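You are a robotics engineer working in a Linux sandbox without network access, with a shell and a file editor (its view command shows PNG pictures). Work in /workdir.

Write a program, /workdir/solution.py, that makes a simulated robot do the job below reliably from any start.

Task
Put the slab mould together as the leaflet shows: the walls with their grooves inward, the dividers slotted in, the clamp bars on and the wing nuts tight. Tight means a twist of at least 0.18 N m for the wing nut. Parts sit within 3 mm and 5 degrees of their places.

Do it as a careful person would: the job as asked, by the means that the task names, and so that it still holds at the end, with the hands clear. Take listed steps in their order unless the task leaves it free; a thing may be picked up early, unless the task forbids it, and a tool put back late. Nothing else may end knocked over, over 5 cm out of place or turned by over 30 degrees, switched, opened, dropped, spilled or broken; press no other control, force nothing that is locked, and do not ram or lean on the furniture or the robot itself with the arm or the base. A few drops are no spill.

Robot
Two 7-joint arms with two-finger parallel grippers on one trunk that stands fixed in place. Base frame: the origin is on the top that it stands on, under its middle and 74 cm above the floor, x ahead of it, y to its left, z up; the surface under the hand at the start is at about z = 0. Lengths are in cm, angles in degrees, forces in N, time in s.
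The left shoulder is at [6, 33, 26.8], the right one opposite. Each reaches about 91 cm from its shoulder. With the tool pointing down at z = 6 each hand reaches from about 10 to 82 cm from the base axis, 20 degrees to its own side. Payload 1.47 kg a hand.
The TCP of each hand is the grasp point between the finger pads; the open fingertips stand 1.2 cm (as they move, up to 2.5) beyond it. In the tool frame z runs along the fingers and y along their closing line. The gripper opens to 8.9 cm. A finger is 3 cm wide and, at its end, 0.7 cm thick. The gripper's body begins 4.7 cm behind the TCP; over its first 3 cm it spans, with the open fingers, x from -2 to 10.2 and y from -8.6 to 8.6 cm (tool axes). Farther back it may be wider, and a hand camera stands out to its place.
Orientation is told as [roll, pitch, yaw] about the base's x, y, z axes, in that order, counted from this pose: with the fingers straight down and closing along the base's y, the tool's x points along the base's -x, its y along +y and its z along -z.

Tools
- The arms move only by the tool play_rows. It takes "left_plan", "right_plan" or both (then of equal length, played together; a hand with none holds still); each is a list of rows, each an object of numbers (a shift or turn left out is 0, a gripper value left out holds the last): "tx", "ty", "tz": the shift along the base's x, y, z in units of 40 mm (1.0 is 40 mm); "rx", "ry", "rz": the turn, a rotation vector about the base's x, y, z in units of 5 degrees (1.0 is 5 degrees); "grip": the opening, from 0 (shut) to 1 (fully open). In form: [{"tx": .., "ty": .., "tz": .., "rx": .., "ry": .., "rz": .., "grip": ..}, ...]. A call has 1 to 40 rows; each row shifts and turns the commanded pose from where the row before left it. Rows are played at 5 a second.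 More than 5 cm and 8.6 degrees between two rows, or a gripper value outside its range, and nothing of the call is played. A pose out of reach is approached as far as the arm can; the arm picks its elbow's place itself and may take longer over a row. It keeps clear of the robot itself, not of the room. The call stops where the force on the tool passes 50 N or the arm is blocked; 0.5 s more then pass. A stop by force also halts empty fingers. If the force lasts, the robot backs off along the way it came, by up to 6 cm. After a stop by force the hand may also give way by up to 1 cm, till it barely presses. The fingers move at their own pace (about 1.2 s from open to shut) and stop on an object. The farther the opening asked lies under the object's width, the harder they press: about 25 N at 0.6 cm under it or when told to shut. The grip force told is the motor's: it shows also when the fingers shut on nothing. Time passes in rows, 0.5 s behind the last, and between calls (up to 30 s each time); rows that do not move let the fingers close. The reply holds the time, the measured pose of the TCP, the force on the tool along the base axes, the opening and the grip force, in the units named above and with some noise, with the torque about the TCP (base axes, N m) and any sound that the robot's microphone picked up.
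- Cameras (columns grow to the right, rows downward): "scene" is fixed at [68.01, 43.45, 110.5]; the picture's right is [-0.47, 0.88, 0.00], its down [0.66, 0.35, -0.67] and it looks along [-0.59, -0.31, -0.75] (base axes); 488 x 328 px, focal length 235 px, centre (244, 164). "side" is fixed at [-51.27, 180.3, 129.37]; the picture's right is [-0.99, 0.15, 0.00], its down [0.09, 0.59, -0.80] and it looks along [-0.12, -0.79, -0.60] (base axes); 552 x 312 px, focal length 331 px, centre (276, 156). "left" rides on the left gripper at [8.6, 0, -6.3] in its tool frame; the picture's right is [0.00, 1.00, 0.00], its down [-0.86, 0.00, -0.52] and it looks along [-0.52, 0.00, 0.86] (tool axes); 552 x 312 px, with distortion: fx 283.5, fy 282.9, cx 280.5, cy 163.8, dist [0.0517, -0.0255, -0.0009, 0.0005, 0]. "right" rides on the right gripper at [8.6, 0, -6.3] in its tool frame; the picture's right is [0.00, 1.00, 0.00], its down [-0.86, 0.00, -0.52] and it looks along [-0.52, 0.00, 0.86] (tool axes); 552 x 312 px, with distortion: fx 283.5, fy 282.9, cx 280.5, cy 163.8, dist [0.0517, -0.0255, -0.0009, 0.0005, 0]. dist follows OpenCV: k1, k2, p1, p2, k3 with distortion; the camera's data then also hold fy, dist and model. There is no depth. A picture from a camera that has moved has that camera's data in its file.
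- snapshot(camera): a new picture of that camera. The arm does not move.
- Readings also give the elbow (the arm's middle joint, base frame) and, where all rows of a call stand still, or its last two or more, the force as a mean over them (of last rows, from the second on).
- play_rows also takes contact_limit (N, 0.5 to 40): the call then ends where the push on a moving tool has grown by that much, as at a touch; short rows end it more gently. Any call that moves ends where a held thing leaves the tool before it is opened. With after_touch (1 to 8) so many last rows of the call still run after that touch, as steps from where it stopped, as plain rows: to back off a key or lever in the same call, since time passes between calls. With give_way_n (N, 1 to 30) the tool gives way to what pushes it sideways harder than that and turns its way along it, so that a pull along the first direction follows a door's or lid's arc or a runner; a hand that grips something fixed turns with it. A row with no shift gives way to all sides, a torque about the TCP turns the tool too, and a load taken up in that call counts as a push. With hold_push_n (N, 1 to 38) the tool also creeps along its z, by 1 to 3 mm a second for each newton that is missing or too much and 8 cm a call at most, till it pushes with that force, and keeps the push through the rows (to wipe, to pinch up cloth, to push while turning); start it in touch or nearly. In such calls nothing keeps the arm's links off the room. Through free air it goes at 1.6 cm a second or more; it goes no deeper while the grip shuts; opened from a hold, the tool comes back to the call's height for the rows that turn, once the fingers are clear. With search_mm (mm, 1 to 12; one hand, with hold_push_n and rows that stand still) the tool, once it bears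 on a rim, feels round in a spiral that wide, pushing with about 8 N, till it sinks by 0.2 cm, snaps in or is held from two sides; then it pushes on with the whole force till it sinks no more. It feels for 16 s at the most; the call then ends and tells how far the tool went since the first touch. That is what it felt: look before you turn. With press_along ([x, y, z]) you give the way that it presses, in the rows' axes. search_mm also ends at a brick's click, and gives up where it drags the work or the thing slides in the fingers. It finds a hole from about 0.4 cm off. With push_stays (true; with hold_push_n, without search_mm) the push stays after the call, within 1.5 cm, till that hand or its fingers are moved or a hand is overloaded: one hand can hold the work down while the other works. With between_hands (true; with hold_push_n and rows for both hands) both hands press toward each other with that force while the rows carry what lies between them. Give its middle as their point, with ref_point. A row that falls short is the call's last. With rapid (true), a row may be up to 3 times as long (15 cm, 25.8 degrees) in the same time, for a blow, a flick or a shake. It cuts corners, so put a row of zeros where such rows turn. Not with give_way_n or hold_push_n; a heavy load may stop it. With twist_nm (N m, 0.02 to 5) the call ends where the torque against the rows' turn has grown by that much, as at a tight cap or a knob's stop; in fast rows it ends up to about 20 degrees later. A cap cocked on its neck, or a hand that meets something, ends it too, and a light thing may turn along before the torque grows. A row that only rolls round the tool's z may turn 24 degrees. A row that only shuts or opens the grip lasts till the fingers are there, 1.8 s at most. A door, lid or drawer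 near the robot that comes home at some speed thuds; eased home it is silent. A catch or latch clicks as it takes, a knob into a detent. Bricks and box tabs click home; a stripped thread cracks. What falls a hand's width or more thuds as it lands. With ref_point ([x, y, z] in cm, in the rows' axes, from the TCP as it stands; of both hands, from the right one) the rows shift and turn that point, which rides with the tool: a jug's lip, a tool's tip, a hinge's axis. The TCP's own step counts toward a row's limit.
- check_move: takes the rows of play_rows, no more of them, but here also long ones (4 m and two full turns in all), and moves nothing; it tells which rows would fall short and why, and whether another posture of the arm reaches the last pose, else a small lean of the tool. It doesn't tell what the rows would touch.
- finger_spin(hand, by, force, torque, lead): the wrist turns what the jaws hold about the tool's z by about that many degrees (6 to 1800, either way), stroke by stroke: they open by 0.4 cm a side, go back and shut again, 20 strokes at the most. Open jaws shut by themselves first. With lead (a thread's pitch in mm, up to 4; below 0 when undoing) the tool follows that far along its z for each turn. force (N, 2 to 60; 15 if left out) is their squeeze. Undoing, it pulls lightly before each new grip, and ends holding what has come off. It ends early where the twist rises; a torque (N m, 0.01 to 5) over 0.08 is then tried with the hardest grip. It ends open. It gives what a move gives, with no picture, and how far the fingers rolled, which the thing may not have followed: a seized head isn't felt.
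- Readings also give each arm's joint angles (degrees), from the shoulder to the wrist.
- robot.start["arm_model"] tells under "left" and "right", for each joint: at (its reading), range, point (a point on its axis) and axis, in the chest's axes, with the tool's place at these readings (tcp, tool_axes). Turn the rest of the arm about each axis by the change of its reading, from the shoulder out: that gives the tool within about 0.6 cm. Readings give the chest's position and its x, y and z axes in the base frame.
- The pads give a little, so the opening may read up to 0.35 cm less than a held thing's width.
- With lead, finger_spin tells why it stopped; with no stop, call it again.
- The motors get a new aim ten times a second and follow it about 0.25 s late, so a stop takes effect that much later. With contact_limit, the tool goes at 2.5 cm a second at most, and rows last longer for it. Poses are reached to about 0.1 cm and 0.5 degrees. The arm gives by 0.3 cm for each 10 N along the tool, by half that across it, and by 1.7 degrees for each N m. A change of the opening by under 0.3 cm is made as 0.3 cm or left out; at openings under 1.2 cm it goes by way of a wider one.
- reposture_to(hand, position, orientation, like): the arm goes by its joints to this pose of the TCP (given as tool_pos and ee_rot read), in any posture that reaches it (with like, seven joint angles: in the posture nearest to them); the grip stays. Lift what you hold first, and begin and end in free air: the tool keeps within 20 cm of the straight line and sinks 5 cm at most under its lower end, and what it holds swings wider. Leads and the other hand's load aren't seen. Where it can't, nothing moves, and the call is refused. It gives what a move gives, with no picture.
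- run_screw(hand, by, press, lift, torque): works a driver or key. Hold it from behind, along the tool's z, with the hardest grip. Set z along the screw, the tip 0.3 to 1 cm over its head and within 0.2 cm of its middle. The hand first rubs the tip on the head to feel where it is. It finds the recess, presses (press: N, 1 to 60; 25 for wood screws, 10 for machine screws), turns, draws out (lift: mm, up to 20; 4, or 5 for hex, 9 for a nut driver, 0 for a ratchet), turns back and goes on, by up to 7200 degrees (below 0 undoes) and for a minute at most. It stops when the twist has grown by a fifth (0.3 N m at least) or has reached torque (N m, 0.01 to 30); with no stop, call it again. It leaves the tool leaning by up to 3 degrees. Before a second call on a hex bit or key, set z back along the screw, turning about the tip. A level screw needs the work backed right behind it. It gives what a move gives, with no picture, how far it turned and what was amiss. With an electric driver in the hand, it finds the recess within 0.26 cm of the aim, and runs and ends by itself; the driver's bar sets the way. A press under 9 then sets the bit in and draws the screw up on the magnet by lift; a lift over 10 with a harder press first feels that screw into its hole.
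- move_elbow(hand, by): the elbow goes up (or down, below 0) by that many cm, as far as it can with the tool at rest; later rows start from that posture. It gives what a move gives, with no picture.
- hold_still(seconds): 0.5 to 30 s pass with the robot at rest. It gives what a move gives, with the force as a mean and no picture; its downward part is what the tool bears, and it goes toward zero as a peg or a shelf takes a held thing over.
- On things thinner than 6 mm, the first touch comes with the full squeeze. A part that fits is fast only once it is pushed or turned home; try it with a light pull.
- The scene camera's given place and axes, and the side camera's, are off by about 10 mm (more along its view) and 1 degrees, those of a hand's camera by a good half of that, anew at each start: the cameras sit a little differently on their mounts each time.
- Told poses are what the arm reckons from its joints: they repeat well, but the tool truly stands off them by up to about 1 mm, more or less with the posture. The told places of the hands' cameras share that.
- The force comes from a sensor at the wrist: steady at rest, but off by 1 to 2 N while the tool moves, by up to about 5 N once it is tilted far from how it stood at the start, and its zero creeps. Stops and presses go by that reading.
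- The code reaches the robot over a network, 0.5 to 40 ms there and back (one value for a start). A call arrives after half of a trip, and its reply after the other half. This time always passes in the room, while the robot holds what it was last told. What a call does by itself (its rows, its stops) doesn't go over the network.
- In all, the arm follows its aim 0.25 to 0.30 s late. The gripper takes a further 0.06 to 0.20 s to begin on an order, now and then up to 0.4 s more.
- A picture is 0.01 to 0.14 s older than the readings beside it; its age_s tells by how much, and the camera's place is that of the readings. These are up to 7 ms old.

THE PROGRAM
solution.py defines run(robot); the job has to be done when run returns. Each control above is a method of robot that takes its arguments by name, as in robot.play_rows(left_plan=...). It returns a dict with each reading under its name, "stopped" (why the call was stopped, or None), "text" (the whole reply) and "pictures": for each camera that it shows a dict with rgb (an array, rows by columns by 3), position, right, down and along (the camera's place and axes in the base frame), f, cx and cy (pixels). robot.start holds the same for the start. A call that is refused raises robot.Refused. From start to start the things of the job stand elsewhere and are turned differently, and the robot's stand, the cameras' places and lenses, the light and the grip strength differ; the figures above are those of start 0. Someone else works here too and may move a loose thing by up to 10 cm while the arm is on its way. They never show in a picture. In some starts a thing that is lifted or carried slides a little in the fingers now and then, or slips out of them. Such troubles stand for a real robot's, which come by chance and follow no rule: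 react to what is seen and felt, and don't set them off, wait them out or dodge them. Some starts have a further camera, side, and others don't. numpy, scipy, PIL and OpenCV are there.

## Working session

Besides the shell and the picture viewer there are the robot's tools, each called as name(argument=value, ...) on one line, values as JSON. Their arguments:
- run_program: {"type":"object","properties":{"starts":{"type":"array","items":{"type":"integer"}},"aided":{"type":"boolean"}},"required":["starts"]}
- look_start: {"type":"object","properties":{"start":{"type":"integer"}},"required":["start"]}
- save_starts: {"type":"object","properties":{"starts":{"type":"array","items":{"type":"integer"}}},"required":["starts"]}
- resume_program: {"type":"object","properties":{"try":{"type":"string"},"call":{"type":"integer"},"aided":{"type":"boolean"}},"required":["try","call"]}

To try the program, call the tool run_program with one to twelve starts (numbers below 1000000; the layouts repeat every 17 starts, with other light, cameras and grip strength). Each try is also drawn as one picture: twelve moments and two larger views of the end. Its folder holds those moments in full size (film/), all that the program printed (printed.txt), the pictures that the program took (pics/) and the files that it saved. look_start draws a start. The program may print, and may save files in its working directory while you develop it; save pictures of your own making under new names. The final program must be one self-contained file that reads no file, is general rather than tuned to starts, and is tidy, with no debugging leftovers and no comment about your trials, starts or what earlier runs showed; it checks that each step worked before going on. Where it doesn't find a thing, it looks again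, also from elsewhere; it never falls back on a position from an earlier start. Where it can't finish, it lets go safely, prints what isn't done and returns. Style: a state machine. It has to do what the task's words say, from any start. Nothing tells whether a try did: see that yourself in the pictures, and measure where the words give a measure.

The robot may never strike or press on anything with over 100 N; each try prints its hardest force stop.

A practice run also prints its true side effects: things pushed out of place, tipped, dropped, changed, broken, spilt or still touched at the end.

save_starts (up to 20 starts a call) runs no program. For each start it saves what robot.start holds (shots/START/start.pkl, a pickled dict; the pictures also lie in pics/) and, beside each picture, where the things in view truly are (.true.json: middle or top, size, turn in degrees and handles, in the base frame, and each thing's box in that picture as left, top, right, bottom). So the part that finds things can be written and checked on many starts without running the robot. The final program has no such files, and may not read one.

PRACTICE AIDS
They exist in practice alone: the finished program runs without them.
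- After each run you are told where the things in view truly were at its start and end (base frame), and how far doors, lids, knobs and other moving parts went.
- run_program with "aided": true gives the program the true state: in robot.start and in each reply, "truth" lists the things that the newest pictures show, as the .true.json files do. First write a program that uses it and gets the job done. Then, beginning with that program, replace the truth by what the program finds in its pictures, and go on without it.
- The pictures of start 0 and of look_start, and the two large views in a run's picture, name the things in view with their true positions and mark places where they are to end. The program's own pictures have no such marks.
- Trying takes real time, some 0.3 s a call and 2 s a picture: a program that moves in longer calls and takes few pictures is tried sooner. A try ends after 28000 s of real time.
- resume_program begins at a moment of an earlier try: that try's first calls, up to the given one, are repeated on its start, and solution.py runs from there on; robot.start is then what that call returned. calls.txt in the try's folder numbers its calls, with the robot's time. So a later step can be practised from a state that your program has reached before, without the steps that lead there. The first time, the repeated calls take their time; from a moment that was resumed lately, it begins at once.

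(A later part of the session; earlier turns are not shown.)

```bash
cd /workdir && sed -n 296,320p src/h_job.py && cat src/a_head.py src/b_boxes.py src/c_arm.py
```

```text
        taking.grip = taking.grip.mirrored(taking.grip.symmetry)
        del self.plan.holds[0], self.plan.meetings[0]
        giver.release(giving.grip.opening)
        self.room.park(giver)
        return self.carry

    @staticmethod
    def reach_for(giver, taker, grip):
        """Feels in with open fingers, a little to one side after each bump; tells whether they got the part."""
        for aside in REACHES:
            giver.check_hold()
            goal = giver.load.pose @ grip.pose @ Pose(np.r_[aside, 0])
            taker.line(goal.backed(3.5))
            taker.feel(goal.p - taker.pose.p, limit=2.5, step=0.25)
            log('  reach', aside, taker.pose.gap(goal))
            if np.linalg.norm(goal.p - taker.pose.p) < 0.3 and grip.fits(taker.shut()):
                log('  taken', taker.opening, taker.wrench())
                return True
            taker.release(grip.opening)
        return False

    def lay_down(self):
        """Lays the part on a free spot, to be fetched from there."""
        arm, kind = self.hold.arm, self.plan.thing.kind
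        self.room.park(self.room.other(arm))
"""Assembles the slab mould: long walls, short walls, dividers, clamp bars and wing nuts.

Lengths are in cm and angles in degrees. The job runs as a state machine (class Job).
"""
import contextlib
import functools
import itertools
import math

import cv2
import numpy as np
from scipy.spatial.transform import Rotation

HANDS = ("left", "right")
X, Y, Z = np.eye(3)
TOOL_DOWN = np.diag([-1.0, 1.0, -1.0])


class Trouble(Exception):
    """A step did not work; the state machine decides how to go on."""


class Refusal(Trouble):
    """The robot would not carry out a call."""


class MouldMoved(Trouble):
    """The mould is not where it was thought to be."""


class Missing(Trouble):
    """A part is not where it was thought to be; it was last known near a point."""

    def __init__(self, text, kind, point):
        super().__init__(text)
        self.kind, self.point = kind, point


# ---------------------------------------------------------------- poses

def spin(vector):
    """Rotation matrix of a rotation vector in degrees."""
    return cv2.Rodrigues(np.radians(np.asarray(vector, float)))[0]


def spin_of(matrix):
    """Rotation vector in degrees of a rotation matrix."""
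    return Rotation.from_matrix(matrix).as_rotvec(degrees=True)


def wrap(angle, period=360.0):
    return (angle + period / 2) % period - period / 2


def heading(vector):
    return math.degrees(math.atan2(vector[1], vector[0]))


def direction(angle):
    return np.array([math.cos(math.radians(angle)), math.sin(math.radians(angle)), 0.0])


def unit(vector):
    return vector / np.linalg.norm(vector)


class Pose:
    """A rigid placement: position p and axes R (as columns)."""

    def __init__(self, p=(0, 0, 0), R=None):
        self.p = np.array(p, float)
        self.R = np.eye(3) if R is None else np.array(R, float)

    def __matmul__(self, other):
        return Pose(self.p + self.R @ other.p, self.R @ other.R)

    def __call__(self, points):
        return np.asarray(points, float) @ self.R.T + self.p

    def local(self, points):
        return (np.asarray(points, float) - self.p) @ self.R

    def inv(self):
        return Pose(-self.p @ self.R, self.R.T)

    def moved(self, shift):
        return Pose(self.p + shift, self.R)

    def raised(self, height):
        return self.moved(height * Z)

    def backed(self, distance):
        """This pose, drawn back along its own z."""
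        return self.moved(-distance * self.R[:, 2])

    def at_height(self, height):
        return self.raised(height - self.p[2])

    def turned(self, vector, about=None):
        """This pose turned by a rotation vector (outer axes) about a point."""
        about = self.p if about is None else np.asarray(about, float)
        turn = spin(vector)
        return Pose(about + turn @ (self.p - about), turn @ self.R)

    def gap(self, other):
        """Shift and turn (outer axes) that lead from this pose to the other."""
        return other.p - self.p, spin_of(other.R @ self.R.T)

    @property
    def yaw(self):
        return heading(self.R[:, 0])


def flat(x, y, z=0.0, yaw=0.0):
    return Pose((x, y, z), spin(yaw * Z))


def tool_axes(yaw, pitch=0.0, roll=0.0):
    return spin(yaw * Z) @ spin(pitch * Y) @ spin(roll * X) @ TOOL_DOWN


# ---------------------------------------------------------------- boxes

class Boxes:
    """A set of boxes in any orientation; they stand for all that can hide or hit something."""

    def __init__(self, centres=(), axes=(), halves=()):
        self.centres = np.reshape(centres, (-1, 3)).astype(float)
        self.axes = np.reshape(axes, (-1, 3, 3)).astype(float)
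        self.halves = np.reshape(halves, (-1, 3)).astype(float)

    @staticmethod
    def spanning(*spans):
        """Upright boxes, each given as (x0, x1, y0, y1, z0, z1)."""
        ends = np.reshape(spans, (-1, 3, 2))
        return Boxes(ends.mean(2), [np.eye(3)] * len(ends), np.abs(ends[..., 1] - ends[..., 0]) / 2)

    @staticmethod
    def rod(start, end, radius, overhang=0.0):
        along = unit(end - start)
        across = unit(np.cross(along, X if abs(along[2]) > 0.9 else Z))
        return Boxes((start + end) / 2, np.c_[along, across, np.cross(along, across)],
                     (np.linalg.norm(end - start) / 2 + overhang, radius, radius))

    @staticmethod
    def column(x, y, radius, low, high):
        """A round column, as three boxes that make a hexagon."""
        return Boxes([(x, y, (low + high) / 2)] * 3, [spin(60 * turn * Z) for turn in range(3)],
                     [(radius, 0.58 * radius, (high - low) / 2)] * 3)

    def __add__(self, other):
        return Boxes(np.r_[self.centres, other.centres], np.r_[self.axes, other.axes],
                     np.r_[self.halves, other.halves])

    def placed(self, pose):
        return Boxes(pose(self.centres), pose.R @ self.axes, self.halves)

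    def grown(self, margin):
        return Boxes(self.centres, self.axes, self.halves + margin)

    def above(self, height):
        """The boxes that reach over a height."""
        tall = self.corners()[..., 2].max(1) > height
        return Boxes(self.centres[tall], self.axes[tall], self.halves[tall])

    def corners(self):
        signs = np.array([(x, y, z) for x in (-1, 1) for y in (-1, 1) for z in (-1, 1)])
        return self.centres[:, None] + (signs * self.halves[:, None]) @ self.axes.transpose(0, 2, 1)

    def distance(self, other):
        """Lower bound of the gap between two sets (separating axes); below 0 they overlap."""
        if not len(self.centres) or not len(other.centres):
            return math.inf
        between = other.centres[None] - self.centres[:, None]
        outside = np.maximum(np.abs(np.einsum("abi,bij->abj", between, other.axes)) - other.halves, 0)
        rough = np.linalg.norm(outside, axis=2)
        a, b = np.nonzero(rough - np.linalg.norm(self.halves, axis=1)[:, None] <= rough.min())
        ours, theirs = self.axes[a].transpose(0, 2, 1), other.axes[b].transpose(0, 2, 1)
        crossed = np.cross(ours[:, :, None], theirs[:, None]).reshape(-1, 9, 3)
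        lengths = np.linalg.norm(crossed, axis=2, keepdims=True)
        tests = np.concatenate([ours, theirs, np.where(lengths > 1e-3, crossed / np.maximum(lengths, 1e-3), Z)], 1)
        apart = np.abs(tests @ between[a, b, :, None])
        apart -= np.abs(tests @ self.axes[a]) @ self.halves[a, :, None]
        apart -= np.abs(tests @ other.axes[b]) @ other.halves[b, :, None]
        return float(apart.max(1).min())

    def hide(self, points, eye, slack=0.0):
        """Which points lie behind a box as seen from the eye, by more than the slack."""
        rays = points - eye
        last = 1 - slack / np.linalg.norm(rays, axis=1)
        hidden = np.zeros(len(points), bool)
        for centre, axes, half in zip(self.centres, self.axes, self.halves):
            start, way = (eye - centre) @ axes, rays @ axes + 1e-9
            low, high = (-half - start) / way, (half - start) / way
            enter, leave = np.minimum(low, high).max(1), np.maximum(low, high).min(1)
            hidden |= (enter < leave) & (enter > 0) & (enter < last)
        return hidden


def joined(sets):
    return sum(sets, Boxes())


BENCH = Boxes.spanning((-200, 200, -200, 200, -10, -0.25))

# ---------------------------------------------------------------- arms

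FULL_OPEN = 8.87
CAMERA_AT = np.array([8.6, 0.0, -6.3])
CAMERA_SLANT = 31.2
CAMERA_ALONG = spin(-CAMERA_SLANT * Y) @ Z
LOST = "left the tool"
FOLDED = 179.0  # with the elbow bent further than this, the arm has to swing it out sideways


def finger_reach(opening):
    """How far the fingertips stand beyond the TCP at this opening."""
    return float(np.interp(opening, [0, 1.3, 2.7, 4.0, 5.0, 6.2, 7.5, 8.87],
                           [2.47, 2.53, 2.52, 2.44, 2.32, 2.09, 1.73, 1.24]))


def finger_boxes(opening):
    tip, pad, spans = finger_reach(opening), opening / 2, []
    for side in (1, -1):
        spans += [(-1.55, 1.55, side * pad, side * (pad + 0.7), tip - 5.0, tip),
                  (-1.0, 1.0, side * pad, side * (pad + 1.3), tip - 5.0, tip - 1.1),
                  (-1.7, 1.7, side * max(pad - 0.3, 0), side * (pad + 3.0), -4.7, tip - 4.3)]
    return Boxes.spanning(*spans)


def gripper_boxes(opening, body_margin=0.0):
    """The fingers, the gripper's body, and the camera on its bracket, in the tool's frame."""
    knuckle = 6.0 + 0.29 * opening
    body = Boxes.spanning((-1.9, 1.9, 0.9 - knuckle, knuckle - 0.9, -5.6, -4.7), (-2.1, 2.1, -knuckle, knuckle, -9.0, -5.6),
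                          (-3.0, 3.0, -5.6, 5.6, -10.0, -7.0), (-3.8, 3.8, -5.6, 5.6, -17.0, -10.0))
    camera = Boxes(CAMERA_AT - 1.9 * CAMERA_ALONG, spin(-CAMERA_SLANT * Y), (1.35, 1.35, 1.35))
    bracket = Boxes.rod(np.array([3.0, 0, -12.0]), CAMERA_AT - 3.0 * CAMERA_ALONG, 0.7)
    return finger_boxes(opening) + (body + camera + bracket).grown(body_margin)


class Chain:
    """Kinematics of one arm."""

    def __init__(self, model, chest):
        self.zero = np.array(model["at"], float)
        self.limits = np.array(model["range"], float)
        self.points = chest(model["point"])
        self.axes = np.array(model["axis"], float) @ chest.R.T
        self.axes /= np.linalg.norm(self.axes, axis=1)[:, None]
        axes = Rotation.from_matrix(np.array(model["tool_axes"], float).T).as_matrix()
        self.tool = chest @ Pose(model["tcp"], axes)
        self.shoulder = self.points[0]
        self.sense = np.sign(self.axes[0, 2])

    def frames(self, joints):
        """The tool's pose, and a point and the axis of every joint."""
        R, p = np.eye(3), np.zeros(3)
        points, axes = [], []
        for point, axis, angle in zip(self.points, self.axes, joints - self.zero):
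            points.append(R @ point + p)
            axes.append(R @ axis)
            R = R @ spin(axis * angle)
            p = points[-1] - R @ point
        return Pose(p, R) @ self.tool, np.array(points), np.array(axes)

    def links(self, joints):
        """Boxes around the upper arm, the forearm and the wrist."""
        tool, points, _ = self.frames(joints)
        return (Boxes.rod(points[1], points[2], 8.0, 5.0) + Boxes.rod(points[3], points[4], 7.5, 5.0)
                + Boxes.rod(points[4], points[6], 5.5, 4.5) + Boxes.rod(points[6], tool(-16 * Z), 4.2))

    def solve(self, pose, loosely=False):
        """Elbow-up joint angles for a tool pose, or None where it is out of reach."""
        azimuth = heading(pose.p - 25 * pose.R[:, 2] - self.shoulder)
        side = pose.R[:, 1]
        roll = (heading(side) - 90 - azimuth) % 360 if abs(side[2]) < 0.7 else \
            (heading(-pose.R[:, 0]) - azimuth) % 360
        joints = np.array([self.sense * azimuth, 0, 0, 115, 0, 65, self.sense * (180 - roll)])
        free = [0, 1, 3, 4, 5, 6]
        for _ in range(40):
            tool, points, axes = self.frames(joints)
            shift, turn = tool.gap(pose)
            error = np.r_[shift, 20 * np.radians(turn)]
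            if np.linalg.norm(error) < 0.02:
                joints[6] = wrap(joints[6])
                return joints if loosely or self.margin(joints) > 0 else None
            jacobian = np.c_[np.cross(axes, tool.p - points), 20 * axes].T[:, free]
            step = np.degrees(jacobian.T @ np.linalg.solve(jacobian @ jacobian.T + 0.3 * np.eye(6), error))
            joints[free] += step * min(1.0, 20 / np.abs(step).max())
        return None

    def arc(self, first, last):
        """The tool's poses on the way from one set of joint angles to another, without the ends."""
        distance = np.linalg.norm(self.frames(last)[0].p - self.frames(first)[0].p)
        count = math.ceil(max(np.abs(last - first).max() / 10, distance / 4, 1))
        return [self.frames(joints)[0] for joints in np.linspace(first, last, count + 1)[1:-1]]

    @staticmethod
    def folding(joints):
        """The bend of the elbow; a forearm that is rolled sideways comes nearer to the shoulder."""
        return joints[3] + 7 * abs(math.sin(math.radians(joints[4])))

    def margin(self, joints):
        """Degrees left to the nearest joint limit, to a stretched elbow or wrist, or to a fully folded elbow."""
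        above = np.delete(self.limits[:, 1] - joints, 3)
        return min((joints - self.limits[:, 0]).min(), above.min(), joints[3] - 27, joints[5] - 3,
                   19 + 3 * (FOLDED - self.folding(joints)))


def row(shift=(0, 0, 0), turn=(0, 0, 0), opening=None):
    values = dict(zip(("tx", "ty", "tz", "rx", "ry", "rz"),
                      [float(v) / 4 for v in shift] + [float(v) / 5 for v in turn]))
    if opening is not None:
        values["grip"] = float(np.clip(opening / FULL_OPEN, 0, 1))
    return values


def rows_between(start, end, step=3.0, turn_step=7.5):
    shift, turn = start.gap(end)
    count = max(1, math.ceil(max(np.linalg.norm(shift) / step, np.linalg.norm(turn) / turn_step)))
    return [row(shift / count, turn / count)] * count


def roll_rows(angle, step):
    """Rows that turn the tool about the vertical."""
    count = max(1, math.ceil(abs(angle) / step))
    return [row(turn=angle / count * Z)] * count


class Link:
    """The robot and its newest readings."""

    def __init__(self, robot):
        self.robot = robot
        self.reading = dict(robot.start)

    def call(self, name, **arguments):
        try:
            reply = getattr(self.robot, name)(**arguments)
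        except self.robot.Refused as refusal:
            raise Refusal(f"{name} was refused: {refusal}") from None
        self.reading.update(reply)
        return reply


class Arm:
    """Moves of one hand."""

    def __init__(self, link, hand):
        self.link, self.hand = link, hand
        start = link.robot.start
        chest = Pose(start["chest position"], Rotation.from_matrix(np.array(start["chest axes"]).T).as_matrix())
        self.chain = Chain(start["arm_model"][hand], chest)
        column = functools.partial(Boxes.column, *self.chain.shoulder[:2])
        self.stem = column(6.4, 0, 1.5) + column(5.0, 0, 33)
        self.pedestal = self.stem + column(7.5, 15, 33)
        self.held, self.held_width = None, 0.0
        self.balked = False
        self.eye = Eye()

    def read(self, name):
        return np.array(self.link.reading[f"{self.hand}_{name}"], float)

    @property
    def pose(self):
        turn = Rotation.from_euler("xyz", self.read("ee_rot"), degrees=True).as_matrix()
        return Pose(self.read("tool_pos"), turn @ TOOL_DOWN)

    @property
    def opening(self):
        return float(self.read("gripper_width"))

    @property
    def hand_boxes(self):
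        """The gripper and what it holds, in the tool's frame."""
        return gripper_boxes(self.opening) + (self.held.boxes if self.held else Boxes())

    def boxes(self, margin=0.0):
        """The whole arm as it stands now, with a margin round its links."""
        links = self.chain.links(self.read("joint angles")).grown(margin)
        return self.pedestal + links + self.hand_boxes.placed(self.pose)

    def check_hold(self, stopped=None):
        if self.held and (self.opening < self.held_width / 2 or LOST in (stopped or "")):
            kind, self.held = self.held.kind, None
            raise Missing(f"the {kind.name} slipped out of the {self.hand} hand", kind, self.pose.p)

    def play(self, rows, **options):
        """Plays rows; returns why they were stopped, or None."""
        for first in range(0, len(rows), 40):
            stopped = self.link.call("play_rows", **{f"{self.hand}_plan": rows[first:first + 40]}, **options)["stopped"]
            self.check_hold(stopped)
            if stopped:
                return stopped
        return None

    def line(self, goal, step=3.0):
        """A straight move through free air."""
        self.follow([goal], step)

    def follow(self, path, step=3.0):
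        """Moves through a list of poses in free air; a thing that was only touched may be taken for a lost one once."""
        for _ in range(2):
            legs = zip([self.pose] + path, path)
            stopped = self.play([each for start, end in legs for each in rows_between(start, end, step)] + [row()])
            if LOST not in (stopped or ""):
                break
        shift, turn = self.pose.gap(path[-1])
        if stopped or np.linalg.norm(shift) > 0.6 or np.linalg.norm(turn) > 2:
            raise Trouble(f"the {self.hand} hand did not arrive: {stopped or 'it fell short'}")

    def straighten(self):
        """Brings the elbow back over the arm where it has wandered off sideways without need."""
        plain = self.chain.solve(self.pose)
        if plain is not None and self.chain.folding(plain) < FOLDED:
            elbows = [self.chain.frames(joints)[1][2:4] for joints in (plain, self.read("joint angles"))]
            if np.linalg.norm(elbows[0] - elbows[1], axis=1).max() > 4:
                with contextlib.suppress(Refusal):
                    self.reposture(self.pose)

    def reposture(self, goal):
        """Goes to a pose by the joints, into the elbow-up posture."""
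        joints = self.chain.solve(goal)
        if joints is None:
            raise Trouble(f"a pose is out of the {self.hand} hand's reach")
        angles = Rotation.from_matrix(goal.R @ TOOL_DOWN).as_euler("xyz", degrees=True)
        self.link.call("reposture_to", hand=self.hand, position=goal.p.tolist(),
                       orientation=angles.tolist(), like=joints.tolist())
        self.check_hold()

    def set_opening(self, opening):
        self.held = None
        self.play([row(opening=opening), row()])
        return self.opening

    def shut(self):
        """Shuts the fingers; returns the width of what they hold."""
        self.play([row(opening=0), row()])
        return self.opening

    def release(self, opening, distance=7):
        """Opens the fingers and draws them back."""
        self.set_opening(opening)
        self.line(self.pose.backed(distance))

    def take(self, thing):
        """Notes a thing as held; the pads have centred it and turned it square to them."""
        pose = self.pose.inv() @ thing.pose
        side = max(np.r_[pose.R.T, -pose.R.T], key=lambda axis: axis[1])
        pose = pose.turned(np.degrees(np.cross(side, Y)), about=2 * Z)
        self.held = Thing(thing.kind, pose.moved(-pose(thing.kind.middle)[1] * Y))
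        self.held_width = self.opening

    @property
    def load(self):
        """The held part where it is in the room."""
        return Thing(self.held.kind, self.pose @ self.held.pose)

    def wrench(self):
        """Force and torque on the tool at rest."""
        self.play([row()] * 3)
        return self.read("contact_force"), self.read("wrist_torque")

    def twist(self, count):
        """The torque about the vertical on the tool at rest, as the mean of some readings."""
        readings = []
        for _ in range(count):
            self.play([row()])
            readings.append(self.read("wrist_torque")[2])
        return np.mean(readings)

    def feel(self, shift, limit=3.0, step=0.15):
        """Moves until the tool touches something; tells whether it did."""
        shift = np.asarray(shift, float)
        count = max(1, math.ceil(np.linalg.norm(shift) / step))
        return self.play([row(shift / count)] * count, contact_limit=limit) is not None

    def settle(self, goal, reach=0.03, turn=0.09, tilt=0.13):
        """Brings the tool very near a pose.

        The arm comes to rest up to half a control step from its aim, and differently after each
        little excursion; so it makes excursions until the reading is good.
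        """
        stages = ((lambda s, t: np.linalg.norm(t[:2]) < tilt, np.zeros(3), goal.R @ [0.9, 0.9, 0]),
                  (lambda s, t: abs(t[2]) < turn, np.zeros(3), 1.3 * Z),
                  (lambda s, t: np.linalg.norm(s[:2]) < reach and abs(s[2]) < 0.08, 0.5 * Z, np.zeros(3)))
        for stage, (good, away, twist) in enumerate(stages):
            for attempt in range(14):
                shift, angles = self.pose.gap(goal)
                if good(shift, angles):
                    break
                gain = 1.0 if attempt == 0 else 0.45
                angles = angles * ([1, 1, 1], [0, 0, 1], [0, 0, 0])[stage]
                lift = away if stage else 0.3 * Z
                self.play([row(lift + gain * shift, twist + gain * angles), row(-lift, -twist), row()])


def looking_at(point, distance, yaw, slant):
    """The tool pose from which the hand camera looks at a point, so many degrees off the vertical."""
    R = tool_axes(yaw, CAMERA_SLANT - slant)
    return Pose(np.asarray(point, float) - R @ (CAMERA_AT + distance * CAMERA_ALONG), R)
```

```bash
cd /workdir && cat src/d_parts.py src/e_camera.py src/fa_mould.py
```

```text
# ---------------------------------------------------------------- the parts

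PLATE_TOP = 2.0
FLOOR_TOP = 2.6
RIM = 7.0
STUD_TOP = 9.4
THREAD_TOP = 8.8
THREAD_PITCH = 0.1
STUDS = [(x, y) for x in (9.0, -9.0) for y in (11.0, -11.0)]
RAIL_AT, RAIL_WIDTH = 9.845, 0.76
HOLDER_TOP = 0.8
GROOVE_DEPTH = 0.4
CELL = 2.87

# Mixes of red, green and blue in which a top face is brighter than what lies beside it.
WHITE_TINT = np.array([0.0, 0.3, 1.0])
WOOD_TINT = np.array([1.0, 0.0, -0.6])
BLUE_TINT = np.array([-1.2, 1.0, 0.7])
RED_TINT = np.array([1.0, -1.0, 0.0])


def sides_of(corners):
    return zip(corners, corners[1:] + corners[:1])


def rectangle(x0, x1, y0, y1):
    return [(x0, y0), (x1, y0), (x1, y1), (x0, y1)]


class Outline:
    """Points along the edges of faces that are level in a frame.

    Each face is (corners anticlockwise, z, depth of its flank, tint, radius of its edges).
    The gaps are points at which a groove or a slot breaks the faces.
    """

    def __init__(self, faces, frame=Pose(), gaps=()):
        samples = []
        for corners, z, *looks in faces:
            for start, end in sides_of(corners):
                start, end = frame(np.r_[start, z]), frame(np.r_[end, z])
                length, along = np.linalg.norm(end - start), unit(end - start)
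                count = max(1, round(length / (0.06 if length < 1.5 else 0.15 if length < 3 else 0.25)))
                for at in (np.arange(count) + 0.5) * length / count:
                    samples.append((start + at * along, along, min(at, length - at), *looks))
        self.points, self.along, self.inset, self.depth, self.tint, self.radius = map(np.array, zip(*samples))
        self.normal = frame.R[:, 2]
        self.gaps = frame(np.reshape(gaps, (-1, 3)))
        self.outward = np.cross(self.along, self.normal)

    def seen_from(self, eye):
        """Where the rounded edges show to an eye."""
        rays = eye - self.points
        angle = np.minimum(np.arctan2(rays @ self.normal, -(rays * self.outward).sum(1)), 1.15)[:, None]
        return self.points - self.radius[:, None] * ((1 - np.sin(angle)) * self.outward
                                                     + (1 - np.cos(angle)) * self.normal)


def prism(loops, thickness, tint, frame, gaps=(), radius=0.07):
    """Outlines of the four long sides of a flat shape, whose loops lie in a frame's middle plane."""
    half, outlines = max(y for _, y in loops[0]), []
    for _ in range(2):
        outlines.append(Outline([(loop, thickness / 2, thickness, tint, radius) for loop in loops], frame,
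                                [(x, y, thickness / 2) for x, y in gaps]))
        runs = [rectangle(end[0], start[0], -thickness / 2, thickness / 2)
                for start, end in sides_of(loops[0]) if start[1] == end[1] == half]
        outlines.append(Outline([(run, half, 2 * half, tint, radius) for run in runs], frame @ Pose(R=spin(-90 * X)),
                                [(x, share * thickness, half) for x, y in gaps if y > 0 for share in (-0.2, 0.2)]))
        loops = [[(x, -y) for x, y in loop[::-1]] for loop in loops]
        gaps = [(x, -y) for x, y in gaps]
        frame = frame @ Pose(R=spin(180 * X))
    return outlines


def notched(length, width, thickness, notches, depth, tint, frame):
    """Outlines of a block with notches, given as (place, width), in its +y side."""
    top = width / 2
    corners = [(-length / 2, top), (-length / 2, -top), (length / 2, -top), (length / 2, top)]
    for place, gap in sorted(notches, reverse=True):
        high, low = place + gap / 2, place - gap / 2
        corners += [(high, top), (high, top - depth), (low, top - depth), (low, top)]
    gaps = [(place, top - share * depth) for place, _ in notches for share in (0.4, 0.6)]
    return prism([corners], thickness, tint, frame, gaps)


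class Kind:
    """The shape of a part: x along its length, z up, the origin in the middle of its foot."""

    def __init__(self, name, size, outlines, half_turns=(), boxes=None, grooves=()):
        self.name, self.outlines, self.grooves = name, outlines, grooves
        self.size = np.array(size, float)
        self.length, self.width, self.height = size
        self.middle = self.height / 2 * Z
        self.boxes = boxes or Boxes(self.middle, np.eye(3), self.size / 2)
        self.symmetries = [Pose()] + [Pose().turned(180 * axis, self.middle) for axis in half_turns]


def wall(name, length, grooves):
    """A wall whose grooves face its +y."""
    outlines = notched(length, 1.2, 5.0, grooves, GROOVE_DEPTH, WOOD_TINT, Pose(2.5 * Z))
    return Kind(name, (length, 1.2, 5.0), outlines, [Y],
                grooves=[(place, 0.6 - GROOVE_DEPTH, 0) for place, _ in grooves])


def divider(name, length, slots, slots_face):
    frame = Pose(2.2 * Z, spin(90 * slots_face * X))
    outlines = notched(length, 4.4, 0.4, [(place, 0.52) for place in slots], 2.2, BLUE_TINT, frame)
    return Kind(name, (length, 0.4, 4.4), outlines, [Z])


def clamp_bar():
    holes = [[(x + 0.33 * math.cos(a), -0.33 * math.sin(a)) for a in np.arange(12) * math.pi / 6] for x in (-11, 11)]
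    shape = rectangle(-12.2, 12.2, -1.1, 1.1)
    return Kind("clamp bar", (24.4, 2.2, 1.2), prism([shape] + holes, 1.2, RED_TINT, Pose(0.6 * Z)), [X, Y, Z])


def wing_nut():
    boxes = Boxes.spanning((-0.8, 0.8, -0.75, 0.75, 0, 1.1), (-1.77, 1.77, -0.18, 0.18, 0.5, 2.1))
    return Kind("wing nut", (3.54, 0.37, 2.1), [], [Z], boxes)


def nut_pieces():
    """Corners of a wing nut's hub and of its two wings."""
    wing = [(0.75, 0.3), (1.2, 0.3), (1.72, 0.62), (1.76, 1.85), (1.5, 2.1), (1.0, 2.1), (0.85, 1.9), (0.6, 1.1)]
    hub = [radius * direction(angle) + z * Z for radius, z in ((0.87, 0), (0.6, 1.1)) for angle in range(0, 360, 45)]
    return np.array([hub] + [[(side * x, y, z) for x, z in wing for y in (0.16, -0.16)] for side in (1, -1)])


def mould_base():
    ledges = [(-7.475, 7.475, y - RAIL_WIDTH / 2, y + RAIL_WIDTH / 2) for y in (-RAIL_AT, RAIL_AT)]
    ledges += [(x - 0.44, x + 0.44, y - 0.98, y + 0.98) for x in (-11.315, 11.315) for y in (-8.8, 8.8)]
    levels = [((-12.165, 12.165, -12.36, 12.36), 0.0, PLATE_TOP, WOOD_TINT, 0.15),
              ((-8.345, 8.345, -8.145, 8.145), PLATE_TOP, FLOOR_TOP, WHITE_TINT, 0.07)]
    levels += [(ledge, PLATE_TOP, PLATE_TOP + 0.8, WOOD_TINT, 0.07) for ledge in ledges]
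    spans = [span + (low, high) for span, low, high, _, _ in levels]
    spans += [(x - 0.3, x + 0.3, y - 0.3, y + 0.3, PLATE_TOP, STUD_TOP) for x, y in STUDS]
    faces = [(rectangle(*span), high, high - low, tint, radius) for span, low, high, tint, radius in levels]
    return Kind("base", (24.4, 24.8, PLATE_TOP), [Outline(faces)], [Z], Boxes.spanning(*spans))


BASE = mould_base()
LONG_WALL = wall("long wall", 21.6, [(-9.0, 1.32), (-CELL, 0.52), (CELL, 0.52), (9.0, 1.32)])
SHORT_WALL = wall("short wall", 17.08, [(0.0, 0.52)])
TWO_SLOT = divider("two-slot divider", 17.48, [-CELL, CELL], 1)
ONE_SLOT = divider("one-slot divider", 17.08, [0.0], -1)
BAR = clamp_bar()
NUT = wing_nut()
NUT_PIECES = nut_pieces()


class Thing:
    """A part, where it is, and the views in which it was found there."""

    def __init__(self, kind, pose):
        self.kind, self.pose = kind, pose
        self.views = []

    def relabel(self, axes=np.diag(Z)):
        """Of the poses that look the same, takes the one nearest to given axes, or else the most upright one."""
        poses = [self.pose @ symmetry for symmetry in self.kind.symmetries]
        self.pose = max(poses, key=lambda pose: round((pose.R * axes).sum(), 3))

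    @property
    def stance(self):
        """The level frame in the part's middle."""
        return flat(*self.middle, self.pose.yaw)

    @property
    def boxes(self):
        return self.kind.boxes.placed(self.pose)

    @property
    def middle(self):
        return self.pose(self.kind.middle)

    @property
    def outline(self):
        """The outline of the side that faces up."""
        return max(self.kind.outlines, key=lambda outline: self.pose.R[2] @ outline.normal)


# ---------------------------------------------------------------- pictures

class Eye:
    """What has been learnt about a hand's camera: how it sits on its mount, and its colour cast."""

    def __init__(self):
        self.error = np.zeros(6)
        self.balance = np.ones(3, np.float32)

    @property
    def correction(self):
        return Pose(self.error[:3], spin(self.error[3:]))


class View:
    """One picture of a hand's camera, with the robot's parts that stood in its way."""

    def __init__(self, picture, eye, robot_boxes):
        self.rgb = np.asarray(picture["rgb"], np.uint8)
        self.eye, self.robot_boxes = eye, robot_boxes
        axes = np.c_[picture["right"], picture["down"], picture["along"]]
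        self.told = Pose(picture["position"], Rotation.from_matrix(axes).as_matrix())
        self.focal = np.array([picture["f"], picture.get("fy", picture["f"])], float)
        self.centre = np.array([picture["cx"], picture["cy"]], float) - 0.5
        self.lens = np.array(picture.get("dist", np.zeros(5)), float)
        self.size = np.array(self.rgb.shape[1::-1])

    @property
    def pose(self):
        return self.told @ self.eye.correction

    def colours(self, blur=0.7):
        return cv2.GaussianBlur(self.rgb * self.eye.balance, (0, 0), blur)

    def project(self, points):
        """Pixels of points; those behind the camera or far off its axis land outside the picture."""
        local = self.pose.local(points)
        x, y = np.moveaxis(local[..., :2] / np.maximum(local[..., 2:], 1e-3), -1, 0)
        k1, k2, p1, p2, k3 = self.lens
        r2 = np.minimum(x * x + y * y, 2.0)
        gain = 1 + r2 * (k1 + r2 * (k2 + r2 * k3))
        bent = np.stack([x * gain + 2 * p1 * x * y + p2 * (r2 + 2 * x * x),
                         y * gain + 2 * p2 * x * y + p1 * (r2 + 2 * y * y)], -1)
        return np.where((r2 < 2.0)[..., None], bent * self.focal + self.centre, -1000.0)

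    def within(self, pixels, border=2.0):
        return ((pixels > border) & (pixels < self.size - 1 - border)).all(-1)

    def free_mask(self, others=Boxes()):
        """1 where neither the robot nor one of the other boxes is in the picture."""
        mask = np.pad(np.ones(self.size[::-1] - 4, np.float32), 2)
        for corners in self.pose.local((self.robot_boxes + others).corners()):
            front, back = corners[corners[:, 2] > 0.5], corners[corners[:, 2] <= 0.5]
            if len(front):
                cuts = [a + (b - a) * (a[2] - 0.5) / (a[2] - b[2]) for a in front for b in back]
                points = np.vstack([front] + cuts)
                pixels = points[:, :2] / points[:, 2:] * self.focal * 1.015 + self.centre
                cv2.fillConvexPoly(mask, cv2.convexHull(pixels.round().astype(np.int32)), 0.0)
        return mask


def sample(image, pixels, how=cv2.INTER_LINEAR):
    """Values of an image at pixels given as a table (rows, columns, 2)."""
    return cv2.remap(image, pixels.astype(np.float32), None, how)


# ---------------------------------------------------------------- fitting edges

GLARE = 0.17  # pixels by which a bright face seems larger than it is


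class Match:
    """The edges in a view that lie nearest to a thing's outline."""

    def __init__(self, view, colours, thing, blockers, reach):
        outline, camera = thing.outline, view.pose
        edges = outline.seen_from(thing.pose.local(camera.p))
        points = thing.pose(edges)
        at = view.project(points)
        along = view.project(thing.pose(edges + 0.05 * outline.along)) - at
        scale = np.linalg.norm(along, axis=1) / 0.05 + 1e-9
        along /= 0.05 * scale[:, None]
        normal = along[:, ::-1] * [-1, 1]
        outward = view.project(thing.pose(edges + 0.05 * outline.outward)) - at
        normal *= np.sign((normal * outward).sum(1))[:, None]
        foot = view.project(thing.pose(edges - outline.depth[:, None] * outline.normal))
        flank = ((foot - at) * normal).sum(1)
        usable = view.within(at, reach + 3) & ((flank < 0.3) | (flank > 4) | (scale > 15))
        usable &= (outline.inset * scale > 2) | (outline.inset > 0.08) & (scale > 12) & (outline.inset * scale > 1.2)
        keep = np.flatnonzero(usable)
        blockers = blockers + view.robot_boxes + thing.boxes.grown(-0.03)
        keep = keep[~blockers.hide(thing.pose(outline.points[keep]), camera.p)]
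        self.index, self.points = keep, points[keep]
        self.crosswise = np.abs(outline.along[keep, 0]) < 0.7
        self.offset, self.strength = self._search(colours, at[keep], normal[keep], along[keep],
                                                  outline.tint[keep], reach)
        local, normal = camera.local(self.points), normal[keep]
        pull = np.c_[normal, -(normal * local[:, :2]).sum(1) / local[:, 2]] * view.focal[0] / local[:, 2:]
        self.pull = pull @ camera.R.T

    @staticmethod
    def _search(colours, at, normal, along, tint, reach):
        """Offset in pixels and strength of the best step across each point."""
        if not len(at):
            return np.zeros(0), np.zeros(0)
        offsets = np.arange(-round(2 * reach) - 2, round(2 * reach) + 3) / 2
        line = at[:, None] + offsets[:, None] * normal[:, None]
        profile = sum(sample(colours, line + side * along[:, None], cv2.INTER_CUBIC) for side in (-1, 0, 1)) / 3
        step = profile[:, :-2] - profile[:, 2:]
        size = np.linalg.norm(step, axis=2) * ((step * tint[:, None]).sum(2) > 0)
        before, peak, after = size[:, :-2], size[:, 1:-1], size[:, 2:]
        offsets = offsets[2:-2]
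        merit = peak * ((peak >= before) & (peak > after) & (before > 0) & (after > 0))
        best = np.arange(len(at)), np.argmax(merit * np.exp(-(offsets / reach) ** 2), 1)
        bend = np.minimum(before[best] - 2 * peak[best] + after[best], -1e-6)
        between = np.clip(0.25 * (before[best] - after[best]) / bend, -0.5, 0.5)
        return offsets[best[1]] + between - GLARE, merit[best]

    @property
    def hits(self):
        return (np.abs(self.offset) < 0.8) & (self.strength > 3)

    def rates(self, centre, axes):
        """How the outline's pixels move with a shift (cm) and a turn (degrees) in these axes."""
        return np.c_[self.pull @ axes, np.radians(np.cross(self.points - centre, self.pull)) @ axes]


class Group:
    """Things that a fit moves as one, and how far they may be off: 3 shifts and 3 turns in given axes."""

    def __init__(self, things, doubt, frame=None):
        self.things, self.doubt = list(things), np.maximum(np.array(doubt, float), 1e-4)
        self.frame = frame or self.things[0].pose
        self.total = np.zeros(6)
        self.seen, self.hits = np.zeros((2, 2))
        self.spread = self.doubt

    def move(self, step):
        motion = self.frame @ Pose(step[:3], spin(step[3:])) @ self.frame.inv()
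        for thing in self.things:
            thing.pose = motion @ thing.pose
        self.total += step

    @property
    def quality(self):
        """Share of the outline in sight that was found in its place."""
        return self.hits.sum() / max(self.seen.sum(), 20)

    @property
    def ends_quality(self):
        """The same for the edges that run across, which alone tell the place lengthwise."""
        return (self.hits[1] + 1) / (self.seen[1] + 2)

    @property
    def found(self):
        return self.quality > 0.5 and self.ends_quality > 0.3


RESTING = (1.0, 1.0, 0.0, 0.0, 0.0, 4.0)
MOUNT_DOUBT = np.array([0.6, 0.6, 1.2, 0.7, 0.7, 0.7])
COARSE, FINE = (7, 5, 3, 2, 1.5), (3, 2, 1.5)


def fit(views, groups, scenery=(), eyes=(), reaches=COARSE):
    """Moves the groups, and corrects the eyes, till the outlines lie on the edges in the views."""
    pictures = [view.colours() for view in views]
    moving = [thing for group in groups for thing in group.things]
    everything = moving + [thing for thing in scenery if thing not in moving]
    doubt = np.concatenate([group.doubt for group in groups] + [MOUNT_DOUBT] * len(eyes))
    for reach in reaches:
        tables, offsets, weights = [], [], []
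        for place, group in enumerate(groups):
            group.seen, group.hits = np.zeros((2, 2))
            for thing in (thing for thing in group.things if thing.kind.outlines):
                blockers = joined(other.boxes for other in everything if other is not thing).grown(0.15)
                for view, colours in zip(views, pictures):
                    match = Match(view, colours, thing, blockers, reach)
                    table = np.zeros((len(match.points), len(doubt)))
                    table[:, 6 * place:6 * place + 6] = match.rates(group.frame.p, group.frame.R)
                    if view.eye in eyes:
                        first = 6 * (len(groups) + eyes.index(view.eye))
                        table[:, first:first + 6] = -match.rates(view.pose.p, view.pose.R)
                    tables.append(table)
                    offsets.append(match.offset)
                    weights.append(np.clip((match.strength - 2) / 8, 0, 1) / 0.5 ** 2)
                    group.seen += np.bincount(match.crosswise, minlength=2)
                    group.hits += np.bincount(match.crosswise, match.hits, 2)
        table, offset, weight = np.vstack(tables), np.concatenate(offsets), np.concatenate(weights)
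        total = np.concatenate([group.total for group in groups] + [eye.error for eye in eyes])
        step = np.zeros(len(doubt))
        for scale in np.geomspace(reach, reach / 5, 5):
            trust = weight / (1 + ((offset - table @ step) / scale) ** 2)
            normal = table.T @ (table * trust[:, None]) + np.diag(doubt ** -2)
            step = np.linalg.solve(normal, table.T @ (trust * offset) - total / doubt ** 2)
        spread = np.sqrt(np.diag(np.linalg.inv(normal))).reshape(-1, 6)
        for group, own, own_spread in zip(groups, step.reshape(-1, 6), spread):
            group.move(own)
            group.spread = own_spread
        for eye, own in zip(eyes, step.reshape(-1, 6)[len(groups):]):
            eye.error = eye.error + own


# ---------------------------------------------------------------- the mould

STROKE_OPENING, STROKE_LIFT = 4.4, 4.0


class Place:
    """Where a part belongs on the base.

    From the entry height down to its home, it has only a fine play. Just beside the entry it finds a level rest.
    """

    def __init__(self, kind, pose, entry):
        self.kind, self.pose, self.entry = kind, pose, entry
        self.home = THREAD_TOP if kind is NUT else pose.p[2]
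        self.rest = pose(-3 * np.sign(pose.p[1]) * Y) if kind is NUT else pose.at_height(entry)(-0.7 * Y)
        self.turns = range(0, 360, 30) if kind is NUT else (0,) if kind.grooves else (0, 180)
        self.sweep = range(0, -211, -30) if kind is NUT else (0,)
        self.thing = None


def leaflet_steps():
    """The places of the parts, step by step as the leaflet shows them."""
    return [[Place(LONG_WALL, flat(0, 8.8 * side, PLATE_TOP, 90 + 90 * side), PLATE_TOP + 0.8) for side in (1, -1)],
            [Place(SHORT_WALL, flat(9.0 * side, 0, PLATE_TOP, 90 * side), RIM) for side in (1, -1)],
            [Place(TWO_SLOT, flat(0, 0, FLOOR_TOP), RIM)],
            [Place(ONE_SLOT, flat(CELL * side, 0, FLOOR_TOP, 90), RIM) for side in (1, -1)],
            [Place(BAR, flat(9.0 * side, 0, RIM, 90), STUD_TOP) for side in (1, -1)],
            [Place(NUT, flat(x, y, RIM + BAR.height), STUD_TOP) for x, y in STUDS]]


class Mould:
    """The base and the parts that have been put on it. Each wing nut is tried for tightness twice, crosswise."""

    def __init__(self, pose):
        self.base = Thing(BASE, pose)
        self.level = 0.0
        self.steps = leaflet_steps()
        self.untried = [self.steps[-1][corner] for corner in (0, 3, 1, 2)] * 2

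    @property
    def places(self):
        return [place for step in self.steps for place in step]

    @property
    def things(self):
        return [self.base] + [place.thing for place in self.places if place.thing]

    def open_places(self):
        """The empty places of the first step that isn't done."""
        return next(filter(None, ([place for place in step if not place.thing] for step in self.steps)), [])

    def target(self, place, turn=0):
        """The pose for a part, lined up with the grooves that take its ends."""
        pose = self.base.pose @ place.pose.turned(turn * Z)
        grooves = [thing.pose(groove) for thing in self.things for groove in thing.kind.grooves]
        ends = pose(np.outer((-0.5, 0.5), place.kind.length * X))
        near = [groove for end in ends for groove in grooves if np.linalg.norm((groove - end)[:2]) < 0.5]
        if len(near) != 2:
            return pose
        return flat(*np.mean(near, 0)[:2], pose.p[2], heading(near[1] - near[0]))

    def move_to(self, pose):
        """Notes that the base stands at another pose, with all that is on it."""
        motion = pose @ self.base.pose.inv()
        for thing in self.things:
            thing.pose = motion @ thing.pose

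    def measure(self, views, scenery, doubt=1.0):
        """Fits the mould to new views, as a whole and then part by part; returns the parts that don't show."""
        things = [Thing(thing.kind, thing.pose.raised(self.level - self.base.pose.p[2])) for thing in self.things]
        scenery = [thing for thing in scenery if thing not in self.things]
        whole = Group(things, (doubt, doubt, 0.08, 0.07, 0.07, 3 * doubt))
        fit(views, [whole], scenery)
        log('  mould q %.2f n %d' % (whole.quality, whole.seen.sum()), whole.total, whole.spread)
        if whole.quality < 0.5:
            raise MouldMoved("the mould is not where it was")
        singles = [Group([thing], (0.05, 0.05, 0, 0, 0, 0.2)) for thing in things if thing.kind.outlines]
        fit(views, singles, scenery, reaches=(2, 1.5))
        log('   singles', [(g.things[0].kind.name[:5], round(g.quality, 2), int(g.seen.sum()), g.total[[0, 1, 5]].round(3).tolist()) for g in singles])
        for known, thing in zip(self.things, things):
            height = known.pose.p[2] - self.base.pose.p[2] + things[0].pose.p[2]
            thing.pose = flat(*thing.pose.p[:2], height, thing.pose.yaw)
        for known, thing in zip(self.things, things):
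            known.pose = thing.pose
        return [self.things[things.index(group.things[0])] for group in singles
                if group.seen.sum() > 40 and group.quality < 0.4]

    def contains(self, place, thing):
        """Whether a part sits in a place; a wing nut need only be on its stud."""
        target = self.target(place)
        if thing.kind is NUT:
            return thing.pose.R[2, 2] > 0.9 and np.all(np.abs(thing.pose.p - target.p) < (0.35, 0.35, 1.0))
        gaps = [(thing.pose @ symmetry).gap(target) for symmetry in thing.kind.symmetries]
        return any(np.linalg.norm(shift) < 0.25 and np.linalg.norm(turn) < 3 for shift, turn in gaps)
```

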